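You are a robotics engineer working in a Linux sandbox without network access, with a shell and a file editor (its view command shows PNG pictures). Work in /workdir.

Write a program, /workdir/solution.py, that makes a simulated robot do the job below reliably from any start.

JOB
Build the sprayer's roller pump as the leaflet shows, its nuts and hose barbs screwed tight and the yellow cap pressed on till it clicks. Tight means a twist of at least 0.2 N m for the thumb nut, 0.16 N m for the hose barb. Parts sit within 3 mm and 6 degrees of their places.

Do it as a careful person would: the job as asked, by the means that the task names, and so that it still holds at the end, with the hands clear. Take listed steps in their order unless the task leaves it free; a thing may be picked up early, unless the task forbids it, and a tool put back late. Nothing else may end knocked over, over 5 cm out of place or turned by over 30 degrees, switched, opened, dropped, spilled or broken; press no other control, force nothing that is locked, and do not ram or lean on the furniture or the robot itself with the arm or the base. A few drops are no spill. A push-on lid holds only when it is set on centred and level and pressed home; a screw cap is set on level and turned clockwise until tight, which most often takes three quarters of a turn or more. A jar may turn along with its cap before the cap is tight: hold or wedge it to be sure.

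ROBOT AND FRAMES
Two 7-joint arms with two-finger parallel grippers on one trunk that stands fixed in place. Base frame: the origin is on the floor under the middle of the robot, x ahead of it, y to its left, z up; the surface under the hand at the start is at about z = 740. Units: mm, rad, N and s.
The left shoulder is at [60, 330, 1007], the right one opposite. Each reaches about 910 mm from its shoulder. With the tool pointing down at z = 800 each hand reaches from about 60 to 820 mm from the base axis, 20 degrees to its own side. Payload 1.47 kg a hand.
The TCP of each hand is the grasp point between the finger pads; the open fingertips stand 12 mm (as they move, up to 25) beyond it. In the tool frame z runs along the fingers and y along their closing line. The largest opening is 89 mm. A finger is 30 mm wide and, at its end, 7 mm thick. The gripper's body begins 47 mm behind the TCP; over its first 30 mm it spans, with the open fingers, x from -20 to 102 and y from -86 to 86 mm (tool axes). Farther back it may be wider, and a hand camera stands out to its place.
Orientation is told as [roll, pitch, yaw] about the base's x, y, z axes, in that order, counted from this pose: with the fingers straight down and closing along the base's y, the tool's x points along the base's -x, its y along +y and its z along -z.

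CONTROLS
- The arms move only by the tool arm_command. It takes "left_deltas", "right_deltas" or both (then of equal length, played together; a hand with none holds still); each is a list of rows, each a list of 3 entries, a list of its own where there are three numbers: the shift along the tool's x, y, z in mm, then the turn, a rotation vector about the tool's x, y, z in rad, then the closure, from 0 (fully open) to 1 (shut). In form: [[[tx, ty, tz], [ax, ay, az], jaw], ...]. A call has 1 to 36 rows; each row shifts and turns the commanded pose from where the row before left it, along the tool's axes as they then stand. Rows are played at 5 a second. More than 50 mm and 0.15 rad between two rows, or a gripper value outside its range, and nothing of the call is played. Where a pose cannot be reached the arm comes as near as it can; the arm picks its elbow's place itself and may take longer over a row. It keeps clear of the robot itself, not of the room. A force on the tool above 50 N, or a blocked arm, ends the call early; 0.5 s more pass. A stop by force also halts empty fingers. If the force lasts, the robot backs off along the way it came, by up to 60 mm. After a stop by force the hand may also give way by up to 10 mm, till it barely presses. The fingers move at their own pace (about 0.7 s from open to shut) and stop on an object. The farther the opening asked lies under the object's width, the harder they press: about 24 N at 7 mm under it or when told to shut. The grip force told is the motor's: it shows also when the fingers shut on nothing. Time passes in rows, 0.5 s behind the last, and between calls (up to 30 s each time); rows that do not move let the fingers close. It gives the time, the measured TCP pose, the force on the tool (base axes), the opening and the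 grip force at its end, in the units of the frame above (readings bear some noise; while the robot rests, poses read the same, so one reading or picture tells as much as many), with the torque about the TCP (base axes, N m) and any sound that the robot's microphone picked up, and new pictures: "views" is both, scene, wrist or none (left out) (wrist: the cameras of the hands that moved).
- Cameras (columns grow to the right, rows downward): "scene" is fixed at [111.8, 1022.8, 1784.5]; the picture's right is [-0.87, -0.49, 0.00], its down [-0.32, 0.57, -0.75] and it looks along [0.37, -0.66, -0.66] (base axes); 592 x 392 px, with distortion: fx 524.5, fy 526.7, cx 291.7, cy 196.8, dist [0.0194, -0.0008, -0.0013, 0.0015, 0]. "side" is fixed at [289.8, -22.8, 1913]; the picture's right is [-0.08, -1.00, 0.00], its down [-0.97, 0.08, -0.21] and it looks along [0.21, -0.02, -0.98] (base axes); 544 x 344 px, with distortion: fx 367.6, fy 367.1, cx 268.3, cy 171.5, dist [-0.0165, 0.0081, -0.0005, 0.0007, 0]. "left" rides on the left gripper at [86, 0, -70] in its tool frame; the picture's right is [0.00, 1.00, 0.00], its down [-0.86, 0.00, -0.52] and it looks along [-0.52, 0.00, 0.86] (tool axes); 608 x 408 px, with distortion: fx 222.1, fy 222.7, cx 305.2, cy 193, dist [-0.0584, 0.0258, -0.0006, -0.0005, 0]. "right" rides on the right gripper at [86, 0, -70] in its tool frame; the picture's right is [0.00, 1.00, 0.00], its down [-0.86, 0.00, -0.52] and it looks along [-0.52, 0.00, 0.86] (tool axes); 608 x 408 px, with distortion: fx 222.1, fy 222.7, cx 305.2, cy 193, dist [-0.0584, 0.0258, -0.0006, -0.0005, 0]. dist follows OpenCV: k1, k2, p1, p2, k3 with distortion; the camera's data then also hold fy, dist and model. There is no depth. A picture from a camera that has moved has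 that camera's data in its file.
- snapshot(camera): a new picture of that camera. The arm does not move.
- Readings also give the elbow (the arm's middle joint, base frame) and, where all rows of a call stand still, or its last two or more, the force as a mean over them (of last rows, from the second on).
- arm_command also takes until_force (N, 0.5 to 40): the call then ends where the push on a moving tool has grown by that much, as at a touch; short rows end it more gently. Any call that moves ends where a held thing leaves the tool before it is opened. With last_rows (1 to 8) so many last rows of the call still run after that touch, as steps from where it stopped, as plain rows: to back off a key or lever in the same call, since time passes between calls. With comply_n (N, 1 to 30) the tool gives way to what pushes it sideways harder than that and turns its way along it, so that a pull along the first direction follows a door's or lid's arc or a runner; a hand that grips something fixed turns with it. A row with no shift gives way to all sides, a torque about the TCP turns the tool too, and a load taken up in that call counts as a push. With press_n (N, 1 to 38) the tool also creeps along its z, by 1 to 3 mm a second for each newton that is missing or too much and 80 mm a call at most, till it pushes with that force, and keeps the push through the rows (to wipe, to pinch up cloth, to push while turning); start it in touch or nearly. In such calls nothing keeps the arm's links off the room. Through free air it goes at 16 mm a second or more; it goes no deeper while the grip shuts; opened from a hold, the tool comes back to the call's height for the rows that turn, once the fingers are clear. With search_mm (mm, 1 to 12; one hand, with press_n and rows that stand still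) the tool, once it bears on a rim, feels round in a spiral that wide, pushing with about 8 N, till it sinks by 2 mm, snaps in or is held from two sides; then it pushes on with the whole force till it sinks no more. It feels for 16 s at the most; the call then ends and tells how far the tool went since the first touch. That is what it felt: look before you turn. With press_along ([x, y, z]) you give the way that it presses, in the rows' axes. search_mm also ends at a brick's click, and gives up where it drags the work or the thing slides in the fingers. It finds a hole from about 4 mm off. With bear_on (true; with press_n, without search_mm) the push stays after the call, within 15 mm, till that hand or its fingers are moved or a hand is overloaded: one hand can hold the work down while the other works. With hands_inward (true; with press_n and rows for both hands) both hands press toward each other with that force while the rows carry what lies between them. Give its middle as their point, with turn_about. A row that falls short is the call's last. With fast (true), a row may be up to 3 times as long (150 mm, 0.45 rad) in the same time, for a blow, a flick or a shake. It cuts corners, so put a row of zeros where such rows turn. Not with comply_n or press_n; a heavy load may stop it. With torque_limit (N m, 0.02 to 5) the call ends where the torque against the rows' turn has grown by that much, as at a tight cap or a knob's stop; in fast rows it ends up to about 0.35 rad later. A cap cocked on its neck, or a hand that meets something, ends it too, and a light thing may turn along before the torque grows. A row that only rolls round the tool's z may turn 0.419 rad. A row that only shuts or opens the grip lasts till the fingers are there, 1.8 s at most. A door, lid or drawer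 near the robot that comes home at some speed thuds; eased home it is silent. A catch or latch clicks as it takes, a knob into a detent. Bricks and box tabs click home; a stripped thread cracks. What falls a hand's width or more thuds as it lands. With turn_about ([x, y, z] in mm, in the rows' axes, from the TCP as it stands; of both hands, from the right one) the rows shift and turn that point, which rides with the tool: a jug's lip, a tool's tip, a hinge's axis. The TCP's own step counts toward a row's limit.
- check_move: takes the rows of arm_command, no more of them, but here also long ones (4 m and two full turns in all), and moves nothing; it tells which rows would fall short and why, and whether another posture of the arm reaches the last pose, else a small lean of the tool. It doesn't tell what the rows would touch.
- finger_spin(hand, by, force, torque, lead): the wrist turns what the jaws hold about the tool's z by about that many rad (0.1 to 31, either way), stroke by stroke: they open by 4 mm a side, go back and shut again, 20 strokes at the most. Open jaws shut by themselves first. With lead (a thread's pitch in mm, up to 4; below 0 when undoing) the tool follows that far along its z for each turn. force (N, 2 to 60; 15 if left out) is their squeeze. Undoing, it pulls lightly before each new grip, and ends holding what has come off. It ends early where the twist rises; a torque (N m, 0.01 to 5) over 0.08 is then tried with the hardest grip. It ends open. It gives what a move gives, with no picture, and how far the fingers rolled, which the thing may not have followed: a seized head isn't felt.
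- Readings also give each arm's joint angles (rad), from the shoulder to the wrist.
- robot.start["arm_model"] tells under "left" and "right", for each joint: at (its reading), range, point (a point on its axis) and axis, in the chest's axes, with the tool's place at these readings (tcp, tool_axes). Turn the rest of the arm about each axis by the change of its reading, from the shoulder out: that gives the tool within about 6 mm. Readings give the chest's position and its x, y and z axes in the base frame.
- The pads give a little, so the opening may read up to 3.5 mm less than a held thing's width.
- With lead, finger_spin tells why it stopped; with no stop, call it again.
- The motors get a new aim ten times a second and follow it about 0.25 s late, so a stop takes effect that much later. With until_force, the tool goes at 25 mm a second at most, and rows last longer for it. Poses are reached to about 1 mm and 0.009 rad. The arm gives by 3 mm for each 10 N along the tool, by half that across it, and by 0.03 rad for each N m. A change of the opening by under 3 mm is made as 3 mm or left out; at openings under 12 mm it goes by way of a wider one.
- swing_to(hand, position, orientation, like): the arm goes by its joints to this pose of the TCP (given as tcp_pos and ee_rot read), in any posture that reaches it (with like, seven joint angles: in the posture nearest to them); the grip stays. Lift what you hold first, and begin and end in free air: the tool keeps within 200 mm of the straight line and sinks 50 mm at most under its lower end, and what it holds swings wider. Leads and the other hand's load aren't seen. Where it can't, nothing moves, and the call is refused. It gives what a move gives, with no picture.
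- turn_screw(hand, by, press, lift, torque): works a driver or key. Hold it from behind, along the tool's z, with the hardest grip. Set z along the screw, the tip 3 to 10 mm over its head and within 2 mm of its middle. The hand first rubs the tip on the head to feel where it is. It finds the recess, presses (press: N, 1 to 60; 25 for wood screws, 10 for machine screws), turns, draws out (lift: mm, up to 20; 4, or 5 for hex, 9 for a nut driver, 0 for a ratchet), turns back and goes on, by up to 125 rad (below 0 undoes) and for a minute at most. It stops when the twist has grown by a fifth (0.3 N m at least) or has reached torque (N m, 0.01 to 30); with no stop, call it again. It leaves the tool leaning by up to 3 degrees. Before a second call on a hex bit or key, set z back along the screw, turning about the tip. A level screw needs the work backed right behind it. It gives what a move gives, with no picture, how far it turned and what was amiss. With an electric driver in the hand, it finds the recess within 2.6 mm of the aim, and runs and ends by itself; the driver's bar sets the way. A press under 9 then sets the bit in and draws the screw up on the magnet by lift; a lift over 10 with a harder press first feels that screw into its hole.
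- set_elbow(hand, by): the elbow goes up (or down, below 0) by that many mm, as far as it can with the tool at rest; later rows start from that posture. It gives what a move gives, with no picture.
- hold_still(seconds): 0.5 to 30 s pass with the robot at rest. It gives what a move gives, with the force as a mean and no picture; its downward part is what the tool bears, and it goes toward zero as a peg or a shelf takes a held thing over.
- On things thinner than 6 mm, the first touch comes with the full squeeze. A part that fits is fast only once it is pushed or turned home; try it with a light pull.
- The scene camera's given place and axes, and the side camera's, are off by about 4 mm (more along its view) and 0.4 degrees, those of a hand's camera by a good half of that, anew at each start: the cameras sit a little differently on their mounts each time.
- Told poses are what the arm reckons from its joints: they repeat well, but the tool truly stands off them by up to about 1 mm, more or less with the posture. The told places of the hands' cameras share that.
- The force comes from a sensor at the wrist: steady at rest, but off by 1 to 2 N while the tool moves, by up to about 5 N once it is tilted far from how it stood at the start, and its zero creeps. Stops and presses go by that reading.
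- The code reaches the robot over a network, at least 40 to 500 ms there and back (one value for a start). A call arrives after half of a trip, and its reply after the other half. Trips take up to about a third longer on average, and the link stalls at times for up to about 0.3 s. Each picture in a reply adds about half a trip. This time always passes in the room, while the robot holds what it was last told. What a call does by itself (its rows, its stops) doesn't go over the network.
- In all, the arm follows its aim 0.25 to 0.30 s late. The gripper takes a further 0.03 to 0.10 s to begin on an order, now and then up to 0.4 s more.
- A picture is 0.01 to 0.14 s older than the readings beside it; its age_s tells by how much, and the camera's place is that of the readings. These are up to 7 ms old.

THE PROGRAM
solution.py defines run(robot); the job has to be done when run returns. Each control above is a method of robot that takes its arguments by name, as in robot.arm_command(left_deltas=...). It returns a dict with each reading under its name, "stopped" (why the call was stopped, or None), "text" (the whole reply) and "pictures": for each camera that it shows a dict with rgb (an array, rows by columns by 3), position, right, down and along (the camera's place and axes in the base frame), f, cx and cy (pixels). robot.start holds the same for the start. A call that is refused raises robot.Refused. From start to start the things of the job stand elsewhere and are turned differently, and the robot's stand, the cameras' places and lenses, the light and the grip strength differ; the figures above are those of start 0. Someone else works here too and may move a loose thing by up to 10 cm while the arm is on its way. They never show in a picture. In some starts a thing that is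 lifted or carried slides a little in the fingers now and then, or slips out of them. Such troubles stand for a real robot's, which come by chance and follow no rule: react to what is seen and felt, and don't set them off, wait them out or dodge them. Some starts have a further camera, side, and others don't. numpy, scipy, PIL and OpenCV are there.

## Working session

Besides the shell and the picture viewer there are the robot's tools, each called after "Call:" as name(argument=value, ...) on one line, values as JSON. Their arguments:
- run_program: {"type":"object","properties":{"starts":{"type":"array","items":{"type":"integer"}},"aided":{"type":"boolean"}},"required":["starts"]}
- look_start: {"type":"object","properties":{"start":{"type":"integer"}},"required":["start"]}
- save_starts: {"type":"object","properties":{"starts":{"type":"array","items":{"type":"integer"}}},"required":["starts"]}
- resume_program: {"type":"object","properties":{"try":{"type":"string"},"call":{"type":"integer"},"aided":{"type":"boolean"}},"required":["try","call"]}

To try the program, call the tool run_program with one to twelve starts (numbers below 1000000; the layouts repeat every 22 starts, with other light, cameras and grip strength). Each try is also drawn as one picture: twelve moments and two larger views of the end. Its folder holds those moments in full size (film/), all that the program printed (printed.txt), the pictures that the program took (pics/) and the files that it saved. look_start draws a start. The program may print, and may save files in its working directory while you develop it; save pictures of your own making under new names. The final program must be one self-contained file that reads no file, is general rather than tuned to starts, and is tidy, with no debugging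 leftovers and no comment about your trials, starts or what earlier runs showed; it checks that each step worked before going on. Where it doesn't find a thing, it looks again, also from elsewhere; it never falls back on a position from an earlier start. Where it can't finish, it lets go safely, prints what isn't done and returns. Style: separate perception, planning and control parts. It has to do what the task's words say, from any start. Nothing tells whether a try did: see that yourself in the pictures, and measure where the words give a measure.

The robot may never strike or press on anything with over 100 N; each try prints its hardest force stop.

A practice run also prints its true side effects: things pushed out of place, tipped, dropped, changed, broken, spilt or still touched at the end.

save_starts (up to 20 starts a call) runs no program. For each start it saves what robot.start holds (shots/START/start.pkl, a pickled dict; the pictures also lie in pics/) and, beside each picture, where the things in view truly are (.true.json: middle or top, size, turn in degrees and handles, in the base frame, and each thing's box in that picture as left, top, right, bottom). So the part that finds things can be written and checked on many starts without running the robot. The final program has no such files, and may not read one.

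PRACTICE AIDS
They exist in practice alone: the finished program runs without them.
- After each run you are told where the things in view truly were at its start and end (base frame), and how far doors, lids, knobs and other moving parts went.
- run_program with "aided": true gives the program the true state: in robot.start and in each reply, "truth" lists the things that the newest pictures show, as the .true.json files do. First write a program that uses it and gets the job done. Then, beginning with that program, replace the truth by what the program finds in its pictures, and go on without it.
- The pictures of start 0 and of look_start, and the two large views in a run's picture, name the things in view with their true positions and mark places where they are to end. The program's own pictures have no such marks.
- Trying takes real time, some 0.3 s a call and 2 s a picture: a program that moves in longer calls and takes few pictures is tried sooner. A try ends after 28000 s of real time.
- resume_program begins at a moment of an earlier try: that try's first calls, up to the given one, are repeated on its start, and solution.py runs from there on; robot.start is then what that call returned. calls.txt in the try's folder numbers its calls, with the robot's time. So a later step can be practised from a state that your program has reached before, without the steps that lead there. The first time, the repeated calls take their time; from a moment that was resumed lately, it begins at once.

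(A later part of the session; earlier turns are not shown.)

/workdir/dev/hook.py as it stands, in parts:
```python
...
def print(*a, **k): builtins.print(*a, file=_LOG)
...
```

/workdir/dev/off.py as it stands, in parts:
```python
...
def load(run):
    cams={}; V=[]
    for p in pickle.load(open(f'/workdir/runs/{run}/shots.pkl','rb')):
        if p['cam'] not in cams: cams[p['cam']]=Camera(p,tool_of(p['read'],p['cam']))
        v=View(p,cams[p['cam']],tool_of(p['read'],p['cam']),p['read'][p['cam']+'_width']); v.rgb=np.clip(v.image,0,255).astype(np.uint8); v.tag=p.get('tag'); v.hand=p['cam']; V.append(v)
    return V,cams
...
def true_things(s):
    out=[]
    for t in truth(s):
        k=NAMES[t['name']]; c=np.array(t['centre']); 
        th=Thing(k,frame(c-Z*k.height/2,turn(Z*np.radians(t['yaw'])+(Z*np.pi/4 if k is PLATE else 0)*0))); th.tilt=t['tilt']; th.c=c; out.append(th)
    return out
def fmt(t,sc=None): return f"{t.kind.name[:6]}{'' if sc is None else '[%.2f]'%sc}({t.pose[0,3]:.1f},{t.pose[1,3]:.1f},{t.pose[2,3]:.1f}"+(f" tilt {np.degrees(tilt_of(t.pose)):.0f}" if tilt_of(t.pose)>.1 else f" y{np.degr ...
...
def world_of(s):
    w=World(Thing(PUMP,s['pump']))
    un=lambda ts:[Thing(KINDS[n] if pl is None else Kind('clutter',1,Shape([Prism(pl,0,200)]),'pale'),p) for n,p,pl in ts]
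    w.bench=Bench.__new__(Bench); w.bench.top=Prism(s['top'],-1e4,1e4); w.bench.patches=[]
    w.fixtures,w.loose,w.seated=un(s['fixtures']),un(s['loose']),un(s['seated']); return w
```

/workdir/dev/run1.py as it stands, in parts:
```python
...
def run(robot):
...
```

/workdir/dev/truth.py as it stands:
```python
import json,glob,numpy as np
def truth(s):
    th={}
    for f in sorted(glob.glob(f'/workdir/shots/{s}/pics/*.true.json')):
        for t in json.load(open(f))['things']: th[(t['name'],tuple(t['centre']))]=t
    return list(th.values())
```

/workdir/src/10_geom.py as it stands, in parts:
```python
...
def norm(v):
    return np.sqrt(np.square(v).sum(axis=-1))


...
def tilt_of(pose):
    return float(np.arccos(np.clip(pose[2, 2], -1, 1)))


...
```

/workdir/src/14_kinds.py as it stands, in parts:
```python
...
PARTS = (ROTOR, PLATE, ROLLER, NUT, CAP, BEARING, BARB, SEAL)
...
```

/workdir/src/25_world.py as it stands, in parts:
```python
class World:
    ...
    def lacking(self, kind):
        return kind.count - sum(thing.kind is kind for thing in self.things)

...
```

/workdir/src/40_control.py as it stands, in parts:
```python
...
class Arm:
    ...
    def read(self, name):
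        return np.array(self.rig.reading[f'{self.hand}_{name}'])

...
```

```bash
cd /workdir; cat src/25_world.py src/30_plan.py
```

```text
class World:
    """What is known of the bench: the pump, the parts in it, the loose parts, and the things to keep clear of."""

    def __init__(self, pump):
        self.pump, self.bench = pump, None
        self.fixtures, self.seated, self.loose = [], [], []

    @property
    def things(self):
        return [self.pump, *self.seated, *self.fixtures, *self.loose]

    def besides(self, *things):
        return [other for other in self.things if other not in things]

    def lacking(self, kind):
        return kind.count - sum(thing.kind is kind for thing in self.things)

    def open_ground(self, point):
        return self.bench.holds(point) and all(fixture.distance(point) > 3 for fixture in self.fixtures
                                               if not fixture.kind.levels)

    def add_found(self, kinds, views, into, least=DOUBTFUL):
        """Looks for things of some kinds in the views and adds as many as are lacking."""
        for _, group in itertools.groupby(kinds, key=lambda kind: kind.colour if kind is not PLATE else None):
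            group = list(group)
            lacking = sum(self.lacking(kind) for kind in group)
            if lacking:
                for score, thing in detect(group, views, self.things, self.open_ground, lacking):
                    if self.lacking(thing.kind) and score > least:
                        into.append(thing)

    def map_bench(self, views):
        """Finds everything on the bench that is not yet in the pump."""
        self.bench, self.fixtures, self.loose = Bench(views, [self.pump]), [], []
        leaflet = self.bench.leaflet()
        self.fixtures += [leaflet] if leaflet else []
        self.add_found((ROLLER_RACK, ROTOR_BLOCK), views, self.fixtures)
        self.add_found(PARTS, views, self.loose)
        self.fixtures += self.bench.clutter(self.things)

    def still_there(self, thing, views):
        """True or False as the views show the thing in its place or not; None if they do not show that place."""
        others = self.besides(thing)
        inner = apply(thing.pose, thing.kind.spots[0][1])
        shown = [view for view in views if view.sees(inner, in_the_way(thing, others, view.eye)).mean() > 0.6]
        return colour_share(thing.kind.colour, inner[None], shown, others).mean() > 0.45 if shown else None

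    def refresh(self, views, near):
        """Forgets loose parts that have left their places near a point, and adds those that have turned up."""
        for thing in [thing for thing in self.loose if norm(thing.middle - near) < 170]:
            if self.still_there(thing, views) is np.False_:
                self.loose.remove(thing)
        self.add_found(PARTS, views, self.loose, SURE - 0.15)

    def locate_pump(self, views, others=()):
        """Fits the pump and the parts in it to the views, as one piece but for the rotor's turn and a little play."""
        things = [self.pump] + [thing for thing in self.seated if thing.kind in (ROTOR, PLATE)]
        spread = np.kron(np.ones((len(things),) * 2), np.diag([2.0, 2.0, 1.5, 0, 0, 0]) ** 2)
        play = {PUMP: (0.01, 0.002), ROTOR: (0.15, 0.1), PLATE: (0.3, 0.01)}
        spread += block_diag(*[np.diag([shift, shift, 0.05, 0.001, 0.001, spin]) ** 2
                               for shift, spin in (play[thing.kind] for thing in things)])
        before = self.pump.pose
        borne_out = fit(things, spread, views, [*self.besides(*things), *others], spans=(3, 2.5, 1.5, 1.5))
        for thing in self.seated:
            if thing not in things:
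                thing.pose = self.pump.pose @ inverse(before) @ thing.pose
        return borne_out


# ======================================================================================================================
# Planning
# ======================================================================================================================

FACINGS = np.arange(24) * np.pi / 12
HALF_FINGER = 15.3


@dataclass(frozen=True)
class Grip:
    """The stretch of a part that the fingers take: its width, its ends, and how far along it the tips go."""
    width: float
    low: float
    high: float
    depth: float
    on_shoulder: bool = False


GRIPS = {ROTOR: Grip(15, 61.6, 111, 31, True), ROLLER: Grip(19, 0, 44, 14), PLATE: Grip(47.2, 8, 24, 14, True),
         NUT: Grip(25.4, 11, 23, 11), SEAL: Grip(34.6, 0, 8, 6.5), BEARING: Grip(35, 0, 11, 8),
         BARB: Grip(18.8, 24.6, 52, 24, True), CAP: Grip(24.4, 0, 21.5, 13.5)}


@dataclass(frozen=True)
class Seat:
    """A part's place in the pump. Heights are those of the part's base over the pump's base."""
    kind: Kind
    index: int
    height: float
    entry: float
    release: float

    def pose(self, world):
        pump = world.pump.pose
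        if self.kind is ROLLER:
            rotor = next(thing for thing in world.seated if thing.kind is ROTOR)
            slot = heading(azimuth(rotor.pose[:3, 0]) + 2 * np.pi * self.index / SLOTS)
            widest = BORE_RADIUS - GRIPS[ROLLER].width / 2 + slot @ pump[:3, :2] @ BORE_CENTRE
            place = rotor.pose[:3, 3] + slot * min((SLOT_RADIUS - 0.5 + widest) / 2, SLOT_RADIUS + 1)
        else:
            place = apply(pump, {NUT: STUDS, BARB: PORTS}.get(self.kind, np.zeros((1, 3)))[self.index])
        return frame([*place[:2], pump[2, 3] + self.height], turn(Z * azimuth(pump[:3, 0])))


SHAFT_TOP = FLOOR - STUB + ROTOR.height
SEATS = [Seat(kind, index, *heights) for kind, *heights in (
    (ROTOR, FLOOR - STUB, FACE - STUB, FLOOR - STUB),
    (ROLLER, FLOOR, FACE, FLOOR + GRIPS[ROLLER].depth + 2.5),
    (PLATE, FACE, SHAFT_TOP, FACE),
    (NUT, FACE + PLATE_THICKNESS, STUD_TOP, STUD_TOP),
    (SEAL, FACE + POCKET_FLOOR, SHAFT_TOP, FACE + BOSS_TOP),
    (BEARING, FACE + POCKET_FLOOR + SEAL.height, SHAFT_TOP, FACE + BOSS_TOP - 2),
    (BARB, PORT_TOP - THREAD_LENGTH, PORT_TOP, PORT_TOP),
    (CAP, SHAFT_TOP - 19, SHAFT_TOP, SHAFT_TOP - 19)) for index in range(kind.count)]


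@dataclass
class Grasp:
    """A way to take a part: the tool's pose, the width between the fingers then, and their opening before."""
    tool: np.ndarray
    width: float
    opening: float = 0.0
    cost: float = 0.0


@dataclass
class Plan:
    """One hand takes a part and lets go of it with the tool at release: in a seat, or else on the table."""
    hand: str
    thing: Thing
    grasp: Grasp
    release: np.ndarray
    cost: float
    seat: Seat = None


def tool_pose(position, facing, lean=0.0):
    """The tool pointing down with its camera toward facing; a lean above 0 raises the camera."""
    return frame(position, turn(Z * (facing + np.pi)) @ turn(Y * lean) @ TOOL_DOWN)


def nearest_to(points, thing, within):
    near = points[norm(points - thing.middle) < thing.kind.shape.reach + within]
    return float(thing.distance(near).min()) if len(near) else within


def room(tool, opening, obstacles, load=None, balls=None, enough=25.0):
    """How much nearer the gripper, its load and the arm could safely come to the table or an obstacle."""
    fingers, rest = (apply(tool, points) for points in gripper_skin(round(opening)))
    groups = [(fingers, 1.0), (rest, 5.0)]
    groups += [] if load is None else [(apply(tool, load), 1.0)]
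    groups += [] if balls is None else [(balls, 60.0)]
    least = min([enough, rest[:, 2].min() - TABLE - 6] + ([] if balls is None else [balls[:, 2].min() - TABLE - 70]))
    for obstacle in obstacles:
        if norm(obstacle.middle - tool[:3, 3]) < obstacle.kind.shape.reach + 420:
            least = min(least, *(nearest_to(points, obstacle, enough + gap) - gap for points, gap in groups))
    return least


def room_from_above(tool, opening, obstacles, balls):
    """The room that there is on the way straight down to a pose."""
    least = room(tool, opening, obstacles, balls=balls)
    for rise in (15, 35):
        if least > 0:
            least = min(least, room(shifted(tool, rise * Z), opening, obstacles))
    return least


def crowding(least_room):
    return 6 / (least_room + 1.5)


def side_grasp(thing, facing, lean):
    """The fingers close across the part's axis."""
    grip, tool = GRIPS[thing.kind], tool_pose((0, 0, 0), facing, lean)
    along, across = tool[:3, 2] @ thing.axis, norm(np.cross(tool[:3, 2], thing.axis))
    place = grip.high - grip.depth if along < 0 else grip.low + grip.depth
    if grip.on_shoulder:
        back = HALF_FINGER * across if along < 0 else HALF_FINGER * (1 + along) / max(across, 0.1)
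        place = max(grip.high - grip.depth, grip.low + 1 + back)
    lying = abs(thing.axis[2]) < 0.5
    tip = apply(thing.pose, place * Z) + 5 * lying * tool[:3, 2]
    short = max(0.0, thing.corners[:, 2].min() + 1.5 + HALF_FINGER * abs(np.sin(lean)) - tip[2])
    if lean > 0 and not lying:
        slide = min(short / np.sin(lean), 10.0)
        tip, short = tip + slide * tool[:3, 0], short - slide * np.sin(lean)
    tool[:3, 3] = tip + short * Z - fingertip(grip.width) * tool[:3, 2]
    return Grasp(tool, grip.width, cost=2 * abs(lean)) if place < grip.high + 4 else None


def end_grasp(thing, facing, lean):
    """The fingers close on the two ends of a lying part."""
    tool, width = tool_pose((0, 0, 0), facing, lean), thing.kind.height + 1
    height = thing.corners[:, 2].min() + 2.5 + HALF_FINGER * np.sin(lean)
    tool[:3, 3] = np.append(thing.middle[:2], height) - fingertip(width) * tool[:3, 2]
    return Grasp(tool, width, cost=2 + 2 * lean)


def all_grasps(thing):
    tilt, toward = tilt_of(thing.pose), azimuth(thing.axis)
    if np.sin(tilt) < 0.07:
        leans = np.radians((0, 12, 24, 33, 42) if tilt < 1 else (0, 30, 45))
        found = [side_grasp(thing, facing, lean) for facing in FACINGS for lean in leans]
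    elif tilt < 0.7:
        found = [side_grasp(thing, toward + flip, sign * tilt + more)
                 for flip, sign in ((np.pi, 1), (0, -1)) for more in (0, 0.3, 0.6)]
    else:
        found = [side_grasp(thing, toward + flip, lean)
                 for flip in (0, np.pi) for lean in np.radians((-34, -30, -25, 0, 15, 30, 42))]
        if thing.kind.height < 70:
            found += [end_grasp(thing, toward + side * np.pi / 2, lean) for side in (-1, 1)
                      for lean in (0, 0.25, 0.5, 0.7)]
    return [grasp for grasp in found if grasp]


class Planner:
    """Chooses hands, grasps, places and ways."""

    def __init__(self, world, arms):
        self.world, self.arms = world, arms

    def reachable(self, hand, tools, rise=90):
        """For tool poses: the postures, which of them serve with room above, and what they cost."""
        angles, fine = self.arms[hand].solve(np.concatenate([tools, frame(rise * Z) @ np.array(tools)]))
        angles, fine = angles[:len(tools)], fine.reshape(2, -1).all(axis=0)
        return angles, fine, 0.15 * abs(angles[:, 6]) + 0.2 * abs(angles[:, 4]) + 2 * np.maximum(0, 1 - angles[:, 3])

    def free_grasps(self, hand, thing, grasps):
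        """Those of the grasps that the hand can make, the best first."""
        if not grasps:
            return
        angles, fine, strain = self.reachable(hand, [grasp.tool for grasp in grasps])
        costs = strain + [grasp.cost for grasp in grasps]
        obstacles, waiting = self.world.besides(thing), []
        for k in sorted(np.flatnonzero(fine), key=lambda k: costs[k]):
            while waiting and waiting[0].cost < costs[k] + crowding(25):
                yield waiting.pop(0)
            grasp, balls = grasps[k], self.arms[hand].balls(angles[k])[0]
            for gap, extra in ((7, 0), (3.5, 0.8)):
                opening = min(grasp.width + 2 * gap, 88)
                least = room_from_above(grasp.tool, opening, obstacles, balls)
                if least > 0:
                    waiting.append(Grasp(grasp.tool, grasp.width, opening, costs[k] + extra + crowding(least)))
                if least > 4:
                    break
            waiting.sort(key=lambda free: free.cost)
        yield from waiting

    def best_release(self, hand, thing, grasp, goals, costs, gap):
        """The best of the tool poses that bring the part to one of the goals: cost and index, or None."""
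        tools = np.array(goals) @ inverse(thing.pose) @ grasp.tool
        angles, fine, strain = self.reachable(hand, tools)
        costs = strain + costs + 0.1 * abs(angles[:, 6] - self.arms[hand].solve(grasp.tool)[0][0, 6])
        obstacles, best = self.world.besides(thing), None
        for k in sorted(np.flatnonzero(fine), key=lambda k: costs[k])[:60]:
            if best and best[0] < costs[k] + crowding(8):
                break
            balls = self.arms[hand].balls(angles[k])[0]
            least = room_from_above(shifted(tools[k], 3 * Z), grasp.width + 2 * gap, obstacles, balls)
            if least > 0 and (not best or costs[k] + crowding(least) < best[0]):
                best = costs[k] + crowding(least), k, tools[k]
        return best

    def seat_release(self, hand, thing, grasp, seat):
        period = thing.kind.period if thing.kind is not BARB else 0
        spins = np.arange(0, 2 * np.pi - 0.01, period) if period else FACINGS
        above = shifted(seat.pose(self.world), (seat.release - seat.height) * Z)
        return self.best_release(hand, thing, grasp, [turned(above, Z * spin) for spin in spins], 0, 3.5)

    def serves(self, hand, seat):
        """Whether the hand could put a part into the seat."""
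        thing = Thing(seat.kind, seat.pose(self.world))
        facing = azimuth(thing.middle - self.arms[hand].shoulder)
        return self.seat_release(hand, thing, side_grasp(thing, facing, 0), seat) is not None

    def into_seat(self, hand, thing, seats):
        """A plan that takes the part along its axis and puts it straight into one of the seats."""
        grasps = [grasp for grasp in all_grasps(thing) if grasp.tool[:3, 2] @ thing.axis < -0.995]
        for grasp in itertools.islice(self.free_grasps(hand, thing, grasps), 5):
            for seat in seats:
                best = self.seat_release(hand, thing, grasp, seat)
                if best:
                    return Plan(hand, thing, grasp, best[2], grasp.cost + best[0], seat)
        return None

    def free_spots(self, thing, hands):
        """Places on the table, clear of everything else, that one of the hands reaches with ease; the nearest first."""
        spots = np.array([(x, y, TABLE) for x in range(320, 720, 35) for y in range(-520, 700, 35)])
        spots = spots[self.world.bench.holds(spots, 70)]
        away = np.array([norm((spots - self.arms[hand].shoulder)[:, :2]) for hand in hands])
        spots = spots[((away > 360) & (away < 640)).any(axis=0)]
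        gaps = np.min([other.distance(spots + 10 * Z) for other in self.world.besides(thing)], axis=0)
        gaps -= thing.kind.shape.reach
        costs = (norm(spots - thing.middle) + 0.5 * norm(spots - self.world.pump.middle)) / 300 + 30 / (gaps.clip(1) + 5)
        order = [k for k in np.argsort(costs) if gaps[k] > 20]
        return spots[order], costs[order]

    def onto_table(self, hand, thing, takers, upright):
        """Plans that set the part down within the takers' reach: standing, or else lying."""
        spots, costs = self.free_spots(thing, takers)
        near = np.flatnonzero(norm((spots - self.arms[hand].shoulder)[:, :2]) < 680)[:30:3]
        grasps = [(grasp, set_down(thing, grasp, upright)) for grasp in all_grasps(thing)]
        grasps = [grasp for grasp, rotation in grasps if rotation is not None] if len(near) else []
        for grasp in itertools.islice(self.free_grasps(hand, thing, grasps), 6):
            rotation = set_down(thing, grasp, upright)
            base = -rotation @ thing.kind.shape.middle * [1, 1, 0] - (thing.kind.shape.corners @ rotation[2]).min() * Z
            goals = [frame(spots[k], turn(Z * yaw)) @ frame(base, rotation) for k in near for yaw in FACINGS]
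            extra = np.repeat(costs[near], len(FACINGS))
            for _ in range(1 if upright else 12):
                best = self.best_release(hand, thing, grasp, goals, extra, 6)
                if not best:
                    break
                yield Plan(hand, thing, grasp, best[2], grasp.cost + best[0] + 3)
                extra[best[1] % len(FACINGS)::len(FACINGS)] += 5

    def plan(self, things, seats, last_hand):
        """The next move that brings one of the parts nearer to one of the seats, or None."""
        hands = sorted(self.arms, key=lambda hand: hand != last_hand)
        served = {hand: list(itertools.islice((seat for seat in seats if self.serves(hand, seat)), 2))
                  for hand in hands}
        takers = [hand for hand in hands if served[hand]]
        for hand in hands:
            nearest = sorted(things, key=lambda thing: norm(thing.middle - self.arms[hand].shoulder))
            plans = (self.into_seat(hand, thing, served[hand]) for thing in nearest if served[hand])
            if plan := next((plan for plan in plans if plan), None):
                return plan
        for thing in things if takers else []:
            plans = [plan for hand in hands if (plan := next(self.onto_table(hand, thing, takers, True), None))]
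            if plans:
                return min(plans, key=lambda plan: plan.cost)
        for thing, hand in itertools.product(things if takers else [], hands):
            for plan in self.onto_table(hand, thing, hands, False):
                if self.can_stand(thing, plan, takers):
                    return plan
        return None

    def can_stand(self, thing, plan, takers):
        """Whether the part can be stood up from where the plan leaves it."""
        pose = thing.pose
        thing.pose = plan.release @ inverse(plan.grasp.tool) @ pose
        possible = any(next(self.onto_table(hand, thing, takers, True), None) for hand in self.arms)
        thing.pose = pose
        return possible

    def way(self, hand, start, angles, goal, opening, load):
        """Poses to pass through, straight up from the start first and straight down to the goal last."""
        arm, obstacles = self.arms[hand], self.world.things
        skin = np.vstack([gripper_skin(round(opening))[0]] + ([] if load is None else [load]))
        best = -np.inf, None
        for pull, floor in itertools.product((0, 130), TABLE + np.array([0, 85, 120, 155, 200])):
            ends = [arm.within_reach(shifted(pose, max(0, floor - apply(pose, skin)[:, 2].min()) * Z))
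                    for pose in (start, goal)]
            postures = list(arm.solve(ends)[0])
            if ends[0][2, 3] < start[2, 3] + 1:
                ends[0], postures[0] = start, angles
            if pull:
                middle = arm.forward(np.mean(postures, axis=0)[None])[0][0]
                ends.insert(1, shifted(middle, pull * unit((arm.shoulder - middle[:3, 3]) * [1, 1, 0])))
                posture, fine = arm.solve(ends[1])
                if not fine[0]:
                    continue
                postures.insert(1, posture[0])
            path = np.vstack([np.linspace(a, b, 4 + int(12 * abs(b - a)[:4].max() + 3 * abs(b - a)[4:].max()))
                              for a, b in zip(postures, postures[1:])])
            tools = arm.forward(path)[0]
            rooms = [min(room(tool, opening, obstacles, load, balls), apply(tool, skin)[:, 2].min() - TABLE - 10)
                     for tool, balls in zip(tools, arm.balls(path))]
            merit = min(rooms) - min(22, rooms[0] - 2, rooms[-1] - 2) if min(rooms) > 8 else min(rooms) - 22
            if merit >= 0:
                return ends
            best = max(best, (merit, ends), key=lambda pair: pair[0])
        return best[1]


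def set_down(thing, grasp, upright):
    """The part's rotation, standing or else lying, after a turn about the fingers' closing line; None if there is none."""
    closing, rotation = grasp.tool[:3, 1], thing.pose[:3, :3]
    if abs(closing @ thing.axis) > 0.5:
        return None if upright else rotation
    if upright:
        flipped = thing.kind.two_ended and grasp.tool[:3, 2] @ thing.axis > 0
        change = turn_onto(thing.axis, -Z if flipped else Z)
    elif thing.axis[2] < -0.7:
        change = turn_onto(thing.axis, -unit(grasp.tool[:3, 2] * [1, 1, 0] + 1e-6 * X))
    else:
        change = np.eye(3) if thing.axis[2] < 0.5 else None
    if change is None:
        return None
    pointing, camera = change @ grasp.tool[:3, 2], change @ grasp.tool[:3, 0]
    return change @ rotation if pointing[2] < -0.4 and camera[2] > -0.58 else None
```

```bash
cd /workdir; cat src/40_control.py src/50_job.py
```

```text
# ======================================================================================================================
# Control
# ======================================================================================================================

WIDEST = 89.0
SQUEEZE = 8.0
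CREEP = 3.2
GIVE = 0.6
WRIST_END = 2.75
STILL = (np.zeros(3), np.zeros(3))


class Setback(Exception):
    """A step did not work; the job may go on with another try."""


class Rig:
    """The robot, its two arms and its latest readings."""

    def __init__(self, robot):
        self.robot, self.reading = robot, robot.start
        chest = frame(robot.start['chest position'], np.transpose(robot.start['chest axes']))
        self.arms = {hand: Arm(self, hand, Kinematics(robot.start['arm_model'][hand], chest))
                     for hand in ('left', 'right')}

    def call(self, control, **arguments):
        try:
            reply = getattr(self.robot, control)(**arguments)
        except self.robot.Refused as refusal:
            raise Setback(f'{control} was refused: {refusal}') from None
        self.reading = {**self.reading, **reply}
        return reply


class Arm:
    """An arm with its gripper and camera. aim is the commanded pose, from which the next rows count."""

    def __init__(self, rig, hand, kinematics):
        self.rig, self.hand, self.kinematics = rig, hand, kinematics
        self.camera = Camera(rig.reading['pictures'][hand], self.tool)
        self.aim, self.opening = self.tool, WIDEST

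    def read(self, name):
        return np.array(self.rig.reading[f'{self.hand}_{name}'])

    @property
    def tool(self):
        return frame(self.read('tcp_pos'), Rotation.from_euler('xyz', self.read('ee_rot')).as_matrix() @ TOOL_DOWN)

    @property
    def width(self):
        return float(self.read('width'))

    def view(self, reply):
        return View(reply['pictures'][self.hand], self.camera, self.tool, self.width)

    def look(self):
        return self.view(self.rig.call('snapshot', camera=self.hand))

    def play(self, steps, **options):
        """Plays shifts and turns that are given in base axes. Returns the reply."""
        rows, aim = [], self.aim
        for shift, spin in steps:
            rows.append([(shift @ aim[:3, :3]).tolist(), (spin @ aim[:3, :3]).tolist(), 1 - self.opening / WIDEST])
            aim = shifted(turned(aim, spin), shift)
        reply = self.rig.call('arm_command', **{f'{self.hand}_deltas': rows}, **options)
        if reply['stopped']:
            aim = self.tool
        elif 'press_n' in options:
            aim = self.tool @ frame(GIVE * options['press_n'] * Z)
        self.aim = aim
        return reply

    def correct_aim(self):
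        """In free air the tool stands at its aim, but for a little scatter."""
        shift, spin = offset(self.aim, self.tool)
        share = 1.0 if norm(shift) > 1.4 or norm(spin) > 0.02 else 0.2
        self.aim = shifted(turned(self.aim, share * spin), share * shift)

    def head_for(self, goal, step, **options):
        """Moves the tool along a straight line. Returns the reply."""
        shift, spin = offset(self.aim, goal)
        count = int(np.clip(np.ceil(max(norm(shift) / step, norm(spin) / 0.12)), 1, 35))
        return self.play([(shift / count, spin / count)] * count + [STILL], **options)

    def check_arrival(self, goal, reply):
        if reply['stopped'] or norm(goal[:3, 3] - self.tool[:3, 3]) > 8:
            raise Setback(f"the {self.hand} arm did not get there: {reply['stopped'] or 'it fell short'}")

    def move(self, goal, step=25.0):
        reply = self.head_for(goal, step)
        self.correct_aim()
        self.check_arrival(goal, reply)

    def rise(self, height, step=15.0):
        self.move(shifted(self.tool, height * Z), step)

    def swing(self, goal):
        posture, _ = self.kinematics.solve(goal)
        orientation = Rotation.from_matrix(goal[:3, :3] @ TOOL_DOWN).as_euler('xyz')
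        reply = self.rig.call('swing_to', hand=self.hand, position=goal[:3, 3].tolist(),
                              orientation=orientation.tolist(), like=posture[0].tolist())
        self.aim = self.tool if reply['stopped'] else goal
        self.check_arrival(goal, reply)

    def feel(self, goal, force=4.0, step=4.0):
        """Moves toward the goal until the tool touches something. Returns how far short of the goal it stopped."""
        way = unit(goal[:3, 3] - self.tool[:3, 3])
        self.head_for(goal, step, until_force=force)
        return float(way @ (goal[:3, 3] - self.tool[:3, 3]))

    def press(self, distance, force):
        """Creeps along the tool, giving way sideways, for as long as it takes to go that far and bear on."""
        return self.play([STILL] * min(36, int(max(distance, 0) / CREEP) + 5), press_n=force, comply_n=1.5)

    def feel_round(self, force):
        """Seeks the hole on whose rim the held part bears."""
        return self.play([STILL] * 2, press_n=force, search_mm=4)

    def open_to(self, opening):
        self.opening = float(np.clip(opening, 0, WIDEST))
        self.play([STILL])

    def grip(self, width):
        self.open_to(width - SQUEEZE)

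    def holds(self, width):
        return -4.5 < self.width - width < 2

    def roll(self, angle, step=0.41, lead=0.0, **options):
        """Turns the tool about its z, clockwise if above 0, and follows a thread. Returns the reply."""
        count = int(np.clip(np.ceil(abs(angle) / step), 1, 36))
        spin = self.aim[:3, 2] * angle / count
        return self.play([(spin * lead / (2 * np.pi), spin)] * count, **options)

    def wrist_room(self, way):
        """How far the wrist lets the tool turn clockwise (way 1) or anticlockwise (way -1)."""
        sense = np.sign(self.kinematics.axes[6] @ self.kinematics.tool[:3, 2])
        return WRIST_END - way * sense * self.read('joint angles')[6]

    @property
    def twist(self):
        """The torque with which the tool turns something clockwise."""
        return float(-self.read('wrist_torque') @ self.tool[:3, 2])


# ======================================================================================================================
# The job
# ======================================================================================================================

SURVEY = ((-220, 100), (-220, 380), (-50, 380), (110, 350), (110, 90), (-50, 130))
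SIDES = {'left': 1, 'right': -1}


@dataclass
class Hold:
    """A part in the fingers: its pose in the tool frame, and its width between them."""
    thing: Thing
    in_tool: np.ndarray
    width: float

    def follow(self, tool):
        self.thing.pose = tool @ self.in_tool
        return self.thing

    def tool_for(self, pose):
        return pose @ inverse(self.in_tool)


def held_spread(tool, across, along, pitch, spin):
    axes = block_diag(tool[:3, :3], tool[:3, :3])
    return axes @ np.diag([across, 0.3, along, 0.005, pitch, spin]) ** 2 @ axes.T


class Builder:

    def __init__(self, robot):
        self.rig = Rig(robot)
        self.arm = self.world = self.planner = self.hold = None
        self.open_seats = list(SEATS)

    def park(self, arm):
        side = SIDES[arm.hand]
        pose = tool_pose([330, side * 480, 1020], np.pi + side * (np.pi / 2 + 0.5))
        self.travel(pose) if self.planner else arm.swing(pose)

    def take_turn(self, hand):
        if self.arm and self.arm.hand != hand:
            self.park(self.arm)
        self.arm = self.rig.arms[hand]

    def travel(self, goal, stop_above=False):
        arm = self.arm
        load = apply(self.hold.in_tool, self.hold.thing.kind.shape.corners) if self.hold else None
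        first, *poses = self.planner.way(arm.hand, arm.tool, arm.read('joint angles'), goal, arm.width, load)
        if norm(first[:3, 3] - arm.tool[:3, 3]) > 1:
            arm.move(first)
        for pose in poses:
            arm.swing(pose)
        if not stop_above and norm(goal[:3, 3] - arm.tool[:3, 3]) > 2:
            arm.move(goal)

    def survey(self):
        views = [arm.view(self.rig.robot.start) for arm in self.rig.arms.values()]
        pump = detect([PUMP], views, [])[0][1]
        self.arm, views = self.rig.arms['left'], []
        for hand in ('right', 'left'):
            self.take_turn(hand)
            arm, close = self.arm, []
            for x, y in SURVEY:
                place = pump.pose[:3, 3] + [x, SIDES[hand] * y, 220]
                arm.swing(arm.kinematics.within_reach(tool_pose(place, 0, 0.4)))
                views.append(arm.look())
            bearing = azimuth(pump.middle - arm.kinematics.shoulder)
            for quarter in range(4):
                arm.swing(tool_pose(pump.pose[:3, 3] + 155 * Z, bearing + (quarter + 2.5) * np.pi / 2))
                close.append(arm.look())
            pump.pose[2, 3] = TABLE
            fit([pump], resting_spread(pump, height=0.05), close, spans=(7, 5, 4, 3, 2, 1.5, 1.5), camera=arm.camera)
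            views += close
        for view in views:
            view.remount()
        self.world = World(pump)
        self.world.map_bench(views)
        self.planner = Planner(self.world, {hand: arm.kinematics for hand, arm in self.rig.arms.items()})

    def pick(self, plan):
        arm, thing, grasp = self.arm, plan.thing, plan.grasp
        from_middle = grasp.tool[:3, 3] - thing.middle
        self.travel(shifted(grasp.tool, 60 * Z), stop_above=True)
        arm.open_to(grasp.opening)
        views = [arm.look()]
        there = self.world.still_there(thing, views)
        others = self.world.besides(thing)
        edges = fit([thing], resting_spread(thing, 3.0), views, others)
        note('A', thing, there, edges)
        if not there:
            self.world.refresh(views, thing.middle)
            raise Setback('the part has been moved')
        goal = frame(thing.middle + from_middle, grasp.tool[:3, :3])
        arm.move(shifted(goal, (thing.corners[:, 2].max() + 10 - goal[2, 3] + 25) * Z))
        short = arm.feel(goal, step=5)
        if short > 2:
            arm.rise(60)
            raise Setback('the fingers touched something')
        arm.grip(grasp.width)
        if not arm.holds(grasp.width):
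            arm.open_to(grasp.opening)
            arm.rise(60)
            raise Setback('the fingers missed the part')
        closing = arm.tool[:3, 1]
        thing.pose = shifted(thing.pose, closing * (closing @ (arm.tool[:3, 3] - thing.middle)))
        self.world.loose.remove(thing)
        self.hold = Hold(thing, inverse(arm.tool) @ thing.pose, grasp.width)
        self.check_hold('C', arm.look())
        arm.rise(30, 10)

    def check_hold(self, tag, view, adopt=False):
        seen = Thing(self.hold.thing.kind, self.hold.follow(view.tool).pose)
        edges = fit([seen], held_spread(view.tool, 1.0, 0.2, 0.005, 0.03), [view], self.world.things)
        note_hold(tag, self, view, seen, edges)
        if adopt:
            self.hold.in_tool = inverse(view.tool) @ seen.pose

    def set_down(self, plan):
        arm, hold = self.arm, self.hold
        self.travel(shifted(plan.release, 25 * Z))
        self.check_hold('D', arm.look())
        short = arm.feel(shifted(plan.release, -3 * Z), 3, 2.5)
        note('down', hold.follow(arm.tool), short)
        self.let_go(6)
        thing = hold.thing
        thing.pose = plan.goal
        self.world.loose.append(thing)

    def let_go(self, gap):
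        arm = self.arm
        self.hold.follow(arm.tool)
        arm.open_to(self.hold.width + 2 * gap)
        self.hold = None
        arm.rise(50)

    def insert(self, plan):
        arm, hold, seat, world = self.arm, self.hold, plan.seat, self.world
        spin = azimuth(plan.goal[:3, 0]) - azimuth(seat.pose(world)[:3, 0])

        def tool_at(height):
            return hold.tool_for(shifted(turned(seat.pose(world), Z * spin), (height - seat.height) * Z))

        def short():
            return arm.tool[2, 3] - tool_at(seat.release)[2, 3]

        self.travel(tool_at(seat.entry + 45), stop_above=True)
        views = [arm.look()]
        self.check_hold('D', views[0])
        note('pump', world.pump, world.locate_pump(views, [hold.follow(arm.tool)]))
        arm.move(tool_at(seat.entry + 8))
        views.append(arm.look())
        self.check_hold('E', views[1], True)
        note('pump', world.pump, world.locate_pump(views[1:], [hold.follow(arm.tool)]))
        arm.move(tool_at(seat.entry + 3))
        arm.press(short(), 8)
        note('in', hold.follow(arm.tool), short())
        if short() > 2.5 and seat.kind in (ROTOR, ROLLER, PLATE):
            arm.feel_round(8)
            arm.press(short(), 8)
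            note('in', hold.follow(arm.tool), short())
        self.check_hold('G', arm.look())
        self.finish_seat(plan, tool_at)
        thing = hold.thing
        thing.pose = turned(seat.pose(world), Z * spin)
        world.seated.append(thing)
        self.open_seats.remove(seat)
        note('pump', world.pump, world.locate_pump([arm.look()]))
        note('seated', thing)

    def finish_seat(self, plan, tool_at):
        self.let_go(3.5)

    def advance(self):
        kind = self.open_seats[0].kind
        seats = [seat for seat in self.open_seats if seat.kind is kind]
        things = [thing for thing in self.world.loose if thing.kind is kind]
        plan = self.planner.plan(things, seats, self.arm.hand)
        if not plan:
            raise RuntimeError('no plan')
        plan.goal = plan.release @ inverse(plan.grasp.tool) @ plan.thing.pose
        self.take_turn(plan.hand)
        self.pick(plan)
        self.insert(plan) if plan.seat else self.set_down(plan)
```

```bash
cd /workdir; cat dev/hook.py dev/run1.py dev/x2.py dev/off.py dev/t_plan.py
```

```text
import pickle, time, traceback, os, builtins
_LOG = open('log.txt', 'w', buffering=1)
def print(*a, **k): builtins.print(*a, file=_LOG)
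np.set_printoptions(precision=2, suppress=True, linewidth=200)
KINDS = {k.name: k for k in PARTS + (PUMP, ROLLER_RACK, ROTOR_BLOCK, TENT)}
NAMES = {'slotted rotor': ROTOR, 'pump roller': ROLLER, 'end plate': PLATE, 'shaft seal': SEAL, 'pump bearing': BEARING, 'thumb nut': NUT}
DEV = dict(n=0, truth=[], shots=[], cpu=time.process_time())
def fmt(t):
    return (f"{t.kind.name[:9]}({t.pose[0,3]:.1f},{t.pose[1,3]:.1f},{t.pose[2,3]:.1f}" + (f" tilt {np.degrees(tilt_of(t.pose)):.0f}" if tilt_of(t.pose) > .1
            else f" y{np.degrees(wrap(azimuth(t.pose[:3,0]),t.kind.period)):.1f}" if t.kind.period else '') + ")")
def true_of(thing):
    c = [t for t in DEV['truth'] if NAMES.get(t['name']) is thing.kind]
    return min(c, key=lambda t: norm(thing.middle - t['centre']), default=None)
def note(tag, thing, *more):
    t = true_of(thing)
    print('   #', tag, fmt(thing), *[f'{m:.2f}' if isinstance(m, float) else m for m in more],
          *(['err', thing.middle - t['centre'], 'tilt', t['tilt'], 'yaw', t['yaw']] if t else []))
def note_hold(tag, b, view, seen, edges):
    th = b.hold.thing; R = view.tool[:3, :3]; t = true_of(th)
    print('   #', tag, 'held mid', apply(inverse(view.tool), th.middle), 'seen-', (seen.middle - th.middle) @ R, np.degrees(turn_of(seen.pose[:3, :3] @ th.pose[:3, :3].T) @ R), '%.2f' % edges,
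          *(['true-', (t['centre'] - th.middle) @ R, 'tilt', t['tilt'], 'yaw', t['yaw']] if t else []))
_call = Rig.call
def call(self, control, **a):
    DEV['n'] += 1; cpu = time.process_time() - DEV['cpu']
    try: r = _call(self, control, **a)
    except Setback as e: print(DEV['n'], 'REFUSED', e, a); raise
    DEV['cpu'] = time.process_time()
    if 'truth' in r and r.get('pictures'): DEV['truth'] = r['truth']
    h = a.get('hand') or a.get('camera') or ('left' if 'left_deltas' in a else 'right'); arm = self.arms[h]
    if control == 'snapshot':
        p = dict(r['pictures'][h]); p.update(tag=DEV['n'], cam=h, truth=r.get('truth'), read={k: v for k, v in self.reading.items() if k not in ('pictures', 'text', 'truth', 'arm_model')})
        if SAVE_SHOTS: pickle.dump(p, open(f"shot{DEV['n']}.pkl", 'wb'))
        return r
    opts = {k: v for k, v in a.items() if k not in ('hand', 'position', 'orientation', 'like') and 'deltas' not in k}
    extra = {k: (v.replace('the force on the tool changed by as much as was asked', 'touch').split('; the commanded')[0] if isinstance(v, str) else v) for k, v in r.items() if not k.startswith(('left_', 'right_', 'chest', 'left joints', 'right joints', 'stopped in')) and k not in ('text', 't', 'pictures', 'truth') and v}
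    print(DEV['n'], h[0], control[:5], len(a.get(h + '_deltas', [])) or '', opts or '', f"t{r['t']:.0f}", arm.read('tcp_pos'), 'F', arm.read('contact_force'), 'w', arm.width, extra or '', f'cpu{cpu:.1f}' if cpu > 1 else '')
    return r
Rig.call = call
def save(b):
    w = b.world; pack = lambda ts: [(t.kind.name, t.pose, t.kind.shape.solids[0].plan if t.kind.name == 'clutter' else None) for t in ts]
    pickle.dump(dict(n=DEV['n'], start={k: v for k, v in b.rig.reading.items() if k not in ('pictures', 'truth')}, pump=w.pump.pose, top=w.bench.top.plan,
        fixtures=pack(w.fixtures), loose=pack(w.loose), seated=pack(w.seated), seats=[SEATS.index(s) for s in b.open_seats], hand=b.arm.hand,
        arms={h: (a.aim, a.opening, a.camera.mount, a.camera.gain) for h, a in b.rig.arms.items()}), open(f"state{DEV['n']}.pkl", 'wb'))
    print('== state', DEV['n'], 'next', b.open_seats[0].kind.name if b.open_seats else None)
def restore(robot, fn):
    s = pickle.load(open(fn, 'rb')); DEV['n'] = s['n']
    for k, v in s['start'].items(): robot.start.setdefault(k, v)
    robot.start['pictures'] = {h: dict(position=Z, right=X, down=Y, along=Z) for h in ('left', 'right')}
    b = Builder(robot); w = b.world = World(Thing(PUMP, s['pump']))
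    un = lambda ts: [Thing(KINDS[n] if pl is None else Kind('clutter', 1, Shape([Prism(pl, 0, 200)]), 'pale'), p) for n, p, pl in ts]
    w.bench = Bench.__new__(Bench); w.bench.top = Prism(s['top'], -1e4, 1e4); w.bench.patches = []
    w.fixtures, w.loose, w.seated = un(s['fixtures']), un(s['loose']), un(s['seated'])
    b.open_seats = [SEATS[i] for i in s['seats']]; b.arm = b.rig.arms[s['hand']]
    for h, a in b.rig.arms.items(): a.aim, a.opening, a.camera.mount, a.camera.gain = s['arms'][h]
    b.planner = Planner(w, {h: a.kinematics for h, a in b.rig.arms.items()})
    return b
SAVE_SHOTS = True
def run(robot):
    b = restore(robot, RESUME) if RESUME else Builder(robot)
    try:
        if not RESUME:
            b.survey(); print([fmt(t) for t in b.world.things]); save(b)
        for _ in range(MOVES):
            try: b.advance()
            except Setback as e:
                print('SETBACK', e)
                if b.hold: break
            save(b)
            if not b.open_seats or b.open_seats[0].kind.name == UNTIL: break
    except Exception: print(traceback.format_exc())
def finish_seat(self, plan, tool_at):
    arm, seat, width = self.arm, plan.seat, self.hold.width
    if seat.kind in (NUT, BARB):
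        lead = 1.25 if seat.kind is NUT else 2.0; target = 0.3 if seat.kind is NUT else 0.25
        low = tool_at(seat.height)[2, 3]; z = arm.tool[2, 3]; axis = seat.pose(self.world)[:3, 3]; zero = 0; total = 0
        for k in range(14):
            j = arm.wrist_room(1)
            r = arm.roll(j, lead=lead * (k > 0), torque_limit=0.1)
            total += j - arm.wrist_room(1); z = max(low, z - (j - arm.wrist_room(1)) * lead / 2 / np.pi)
            print('      turned %.1f to go %.1f twist %.2f' % (total, z - low, arm.twist))
            if r['stopped'] and arm.wrist_room(1) > 1: break
            arm.open_to(width + 7); arm.roll(-arm.wrist_room(-1)); arm.correct_aim()
            arm.move(frame([axis[0], axis[1], z], turn_onto(arm.aim[:3, 2], -Z) @ arm.aim[:3, :3])); zero = arm.twist
            arm.grip(width)
        for k in range(14):
            print('      twist %.2f zero %.2f' % (arm.twist, zero), arm.read('joint angles')[6])
            if arm.twist - zero > target: break
            arm.roll(0.06)
    if seat.kind is CAP:
        for f in (14, 20, 28, 36):
            r = arm.press(0, f); arm.look()
            if 'click' in r['text']: print(r['text'][-400:]); break
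    self.let_go(3.5)
Builder.finish_seat = finish_seat
import sys,pickle,glob,time
sys.path.insert(0,'/workdir/dev')
for f in sorted(glob.glob('/workdir/src/*.py')): exec(compile(open(f).read(),f,'exec'))
from truth import truth
from PIL import Image
np.set_printoptions(precision=2,suppress=True,linewidth=160)
def tool_of(r,h): return frame(r[h+'_tcp_pos'],Rotation.from_euler('xyz',r[h+'_ee_rot']).as_matrix()@TOOL_DOWN)
def load(run):
    cams={}; V=[]
    for p in pickle.load(open(f'/workdir/runs/{run}/shots.pkl','rb')):
        if p['cam'] not in cams: cams[p['cam']]=Camera(p,tool_of(p['read'],p['cam']))
        v=View(p,cams[p['cam']],tool_of(p['read'],p['cam']),p['read'][p['cam']+'_width']); v.rgb=np.clip(v.image,0,255).astype(np.uint8); v.tag=p.get('tag'); v.hand=p['cam']; V.append(v)
    return V,cams
def draw(v,things,sc=2,label=True):
    im=cv2.resize(v.rgb,None,fx=sc,fy=sc,interpolation=cv2.INTER_CUBIC)
    for t in things:
        P,_=outline(t,v,things)
        if len(P):
            uv=v.project(P)
            for u in uv: cv2.circle(im,tuple(int(a) for a in (u+.5)*sc-.5),1 if sc>2 else 0,(0,255,255) if t.kind.colour!='pale' else (255,0,255),-1)
            if label: cv2.putText(im,t.kind.name[:6],tuple(int(a) for a in uv.min(0)*sc),0,0.35,(255,255,255))
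    return im
def sheet(ims,cols,out='/tmp/a.png'):
    ims=list(ims)
    while len(ims)%cols: ims.append(ims[0]*0)
    Image.fromarray(np.vstack([np.hstack(ims[i:i+cols]) for i in range(0,len(ims),cols)])).save(out)
PAL={'table':(0,90,0),'pale':(255,255,255),'yellow':(255,255,0),'dark':(60,60,200),'wood':(255,150,80),'brown':(120,60,0),'red':(255,0,0)}
def classes(v):
    im=np.zeros_like(v.rgb); im[v.clear]=(255,0,255)
    for k,c in PAL.items(): im[v.mask(k)]=c
    return im
STARTS=(0,3,5,6,8,10,14,15,19,21)
NAMES={'slotted rotor':ROTOR,'pump roller':ROLLER,'end plate':PLATE,'shaft seal':SEAL,'pump bearing':BEARING,'thumb nut':NUT}
def true_things(s):
    out=[]
    for t in truth(s):
        k=NAMES[t['name']]; c=np.array(t['centre']); 
        th=Thing(k,frame(c-Z*k.height/2,turn(Z*np.radians(t['yaw'])+(Z*np.pi/4 if k is PLATE else 0)*0))); th.tilt=t['tilt']; th.c=c; out.append(th)
    return out
def fmt(t,sc=None): return f"{t.kind.name[:6]}{'' if sc is None else '[%.2f]'%sc}({t.pose[0,3]:.1f},{t.pose[1,3]:.1f},{t.pose[2,3]:.1f}"+(f" tilt {np.degrees(tilt_of(t.pose)):.0f}" if tilt_of(t.pose)>.1 else f" y{np.degrees(wrap(azimuth(t.pose[:3,0]),t.kind.period)):.1f}" if t.kind.period else '')+")"
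def crop(v,things,c,h=60,k=4):
    im=Image.fromarray(draw(v,things,k,False)); u=v.project(np.asarray(c,float))*k
    return np.array(im.crop((int(u[0])-h*k,int(u[1])-h*k,int(u[0])+h*k,int(u[1])+h*k)))
def shot(run,n,state=None):
    import os
    p=pickle.load(open(f'/workdir/runs/{run}/shot{n}.pkl','rb'))
    ns=sorted(int(f.split('state')[-1][:-4]) for f in glob.glob(f'/workdir/runs/{run}/state*.pkl'))
    st=pickle.load(open(f'/workdir/runs/{run}/state{state or max([k for k in ns if k<n] or ns[:1])}.pkl','rb'))
    h=p['cam']; c=Camera(p,np.eye(4)); _,_,c.mount,c.gain=st['arms'][h]
    v=View(p,c,tool_of(p['read'],h),p['read'][h+'_width']); v.rgb=np.clip(v.image,0,255).astype(np.uint8); v.p=p; v.st=st; v.hand=h
    return v
KINDS={k.name:k for k in PARTS+(PUMP,ROLLER_RACK,ROTOR_BLOCK,TENT)}
def world_of(s):
    w=World(Thing(PUMP,s['pump']))
    un=lambda ts:[Thing(KINDS[n] if pl is None else Kind('clutter',1,Shape([Prism(pl,0,200)]),'pale'),p) for n,p,pl in ts]
    w.bench=Bench.__new__(Bench); w.bench.top=Prism(s['top'],-1e4,1e4); w.bench.patches=[]
    w.fixtures,w.loose,w.seated=un(s['fixtures']),un(s['loose']),un(s['seated']); return w
exec(open('/workdir/dev/off.py').read())
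import os
KINDS={k.name:k for k in PARTS+(PUMP,ROLLER_RACK,ROTOR_BLOCK,TENT)}
def get_world(s):
    fn=f'/tmp/W{s}.pkl'
    V,c=load(f'006_start{s}')
    if os.path.exists(fn):
        pp,bench,fx,lo=pickle.load(open(fn,'rb')); w=World(Thing(PUMP,pp)); w.bench=bench
        w.fixtures=[Thing(KINDS[n],p) for n,p in fx]; w.loose=[Thing(KINDS[n],p) for n,p in lo]; w.fixtures+=bench.clutter(w.things); return w
    pump=detect([PUMP],V[:2],[])[0][1]
    for h in ('right','left'):
        pump.pose[2,3]=TABLE
        fit([pump],resting_spread(pump,height=0.05),[v for v in V if v.hand==h and v.tag=='calib'],spans=(7,5,4,3,2,1.5,1.5),camera=c[h])
    for v in V: v.remount()
    w=World(pump); w.map_bench(V[2:])
    pickle.dump((pump.pose,w.bench,[(t.kind.name,t.pose) for t in w.fixtures if t.kind.name!='clutter'],[(t.kind.name,t.pose) for t in w.loose]),open(fn,'wb')); return w
def kins(s):
    S=pickle.load(open(f'/workdir/shots/{s}/start.pkl','rb')); ch=frame(S['chest position'],np.array(S['chest axes']).T)
    return {h:Kinematics(S['arm_model'][h],ch) for h in('left','right')}
def lean_of(T): return np.degrees(np.arcsin(T[2,0]))
def simulate(s,w):
    P=Planner(w,kins(s)); free=list(SEATS); log=[]; t0=time.time(); n=0; hand='left'
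    while free:
        kind=free[0].kind; seats=[x for x in free if x.kind is kind]; plan=None
        ths=[t for t in w.loose if t.kind is kind]
        plan=P.plan(ths,seats,hand); hand=plan.hand if plan else hand
        n+=1
        if not plan or n>45:
            log.append(f'\n   FAIL {[fmt(t) for t in ths]}\n'); free=[x for x in free if x.kind is not kind]; continue
        t=plan.thing; log.append(f"{kind.name[:3]}{plan.hand[0]}{'' if plan.seat else '>'}{'%.0f'%lean_of(plan.grasp.tool) if abs(lean_of(plan.grasp.tool))>1 else ''}{'!' if plan.grasp.opening<plan.grasp.width+10 else ''}({plan.cost:.1f})")
        t.pose=plan.release@inverse(plan.grasp.tool)@t.pose
        if t.kind.two_ended and t.axis[2]<-.9: t.pose=turned(t.pose,X*np.pi,t.middle)
        if plan.seat: t.pose=plan.seat.pose(w); w.loose.remove(t); w.seated.append(t); free.remove(plan.seat)
    print(s,'%.0fs'%(time.time()-t0),n,' '.join(log),flush=True)
if __name__=='__main__':
    for s in eval(sys.argv[1]): simulate(s,get_world(s))
```

View /workdir/start0/pics/000_scene.png

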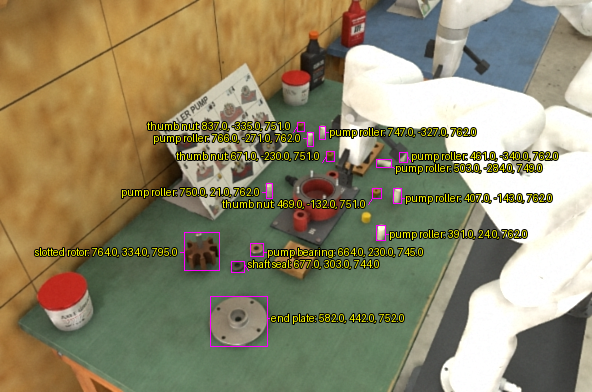

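```bash
cd /workdir; cat dev/truth.py; cat > dev/t_map.py <<'EOF'
exec(open('/workdir/dev/off.py').read())
def check(run):
    s=int(run.split('start')[1]); fs=sorted(glob.glob(f'/workdir/runs/{run}/state*.pkl'),key=lambda f:int(f.split('state')[-1][:-4]))
    if not fs: print(run,'no state'); return
    w=world_of(pickle.load(open(fs[0],'rb'))); out=[]
    lack={k.name:w.lacking(k) for k in PARTS if w.lacking(k)}
    worst=0
    for t in true_things(s%22):
        c=[x for x in w.loose if x.kind is t.kind]
        m=min(c,key=lambda x:norm(x.middle-t.c),default=None)
        e=norm(m.middle-t.c) if m else 999
        if e>3 or abs(np.degrees(tilt_of(m.pose))-t.tilt)>8 and not t.kind.two_ended: out.append(f'{t.kind.name} true {t.c} tilt {t.tilt} got {fmt(m) if m else None}')
        else: worst=max(worst,e)
    print(run,'lack',lack,'worst ok %.1f'%worst,[f.kind.name for f in w.fixtures],out)
for r in sys.argv[1:]: check(r)
EOF
python dev/t_map.py $(ls runs | grep ^016)
```

```text
import json,glob,numpy as np
def truth(s):
    th={}
    for f in sorted(glob.glob(f'/workdir/shots/{s}/pics/*.true.json')):
        for t in json.load(open(f))['things']: th[(t['name'],tuple(t['centre']))]=t
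    return list(th.values())
016_start1 lack {} worst ok 1.8 ['leaflet', 'rack', 'block', 'clutter', 'clutter'] []
016_start11 lack {} worst ok 2.2 ['leaflet', 'rack', 'block', 'clutter', 'clutter'] []
016_start12 lack {} worst ok 2.2 ['leaflet', 'rack', 'block', 'clutter', 'clutter'] []
016_start13 lack {} worst ok 1.9 ['leaflet', 'rack', 'block', 'clutter', 'clutter', 'clutter'] []
016_start16 lack {} worst ok 2.8 ['leaflet', 'rack', 'block', 'clutter', 'clutter'] ['seal true [725. 176. 744.] tilt 0 got seal(939.2,-530.1,739.9)']
016_start17 lack {} worst ok 1.1 ['leaflet', 'rack', 'block', 'clutter', 'clutter', 'clutter'] []
016_start18 lack {} worst ok 1.7 ['leaflet', 'rack', 'block', 'clutter', 'clutter', 'clutter', 'clutter'] []
016_start2 lack {} worst ok 2.1 ['leaflet', 'rack', 'block', 'clutter', 'clutter', 'clutter'] []
016_start20 no state
016_start4 lack {} worst ok 2.6 ['leaflet', 'rack', 'block', 'clutter', 'clutter', 'clutter', 'clutter'] []
016_start7 lack {} worst ok 1.1 ['leaflet', 'rack', 'block', 'clutter', 'clutter', 'clutter', 'clutter'] []
016_start9 lack {} worst ok 2.9 ['leaflet', 'rack', 'block', 'clutter', 'clutter', 'clutter'] ['roller true [ 668. -237.  762.] tilt 0 got roller(665.7,-234.5,739.7)', 'roller true [ 612. -376.  762.] tilt 0 got roller(609.8,-371.9,739.9)', 'bearing true [781. 387. 745.] tilt 0 got bearin(935.0,-368.9,740.0)']
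```

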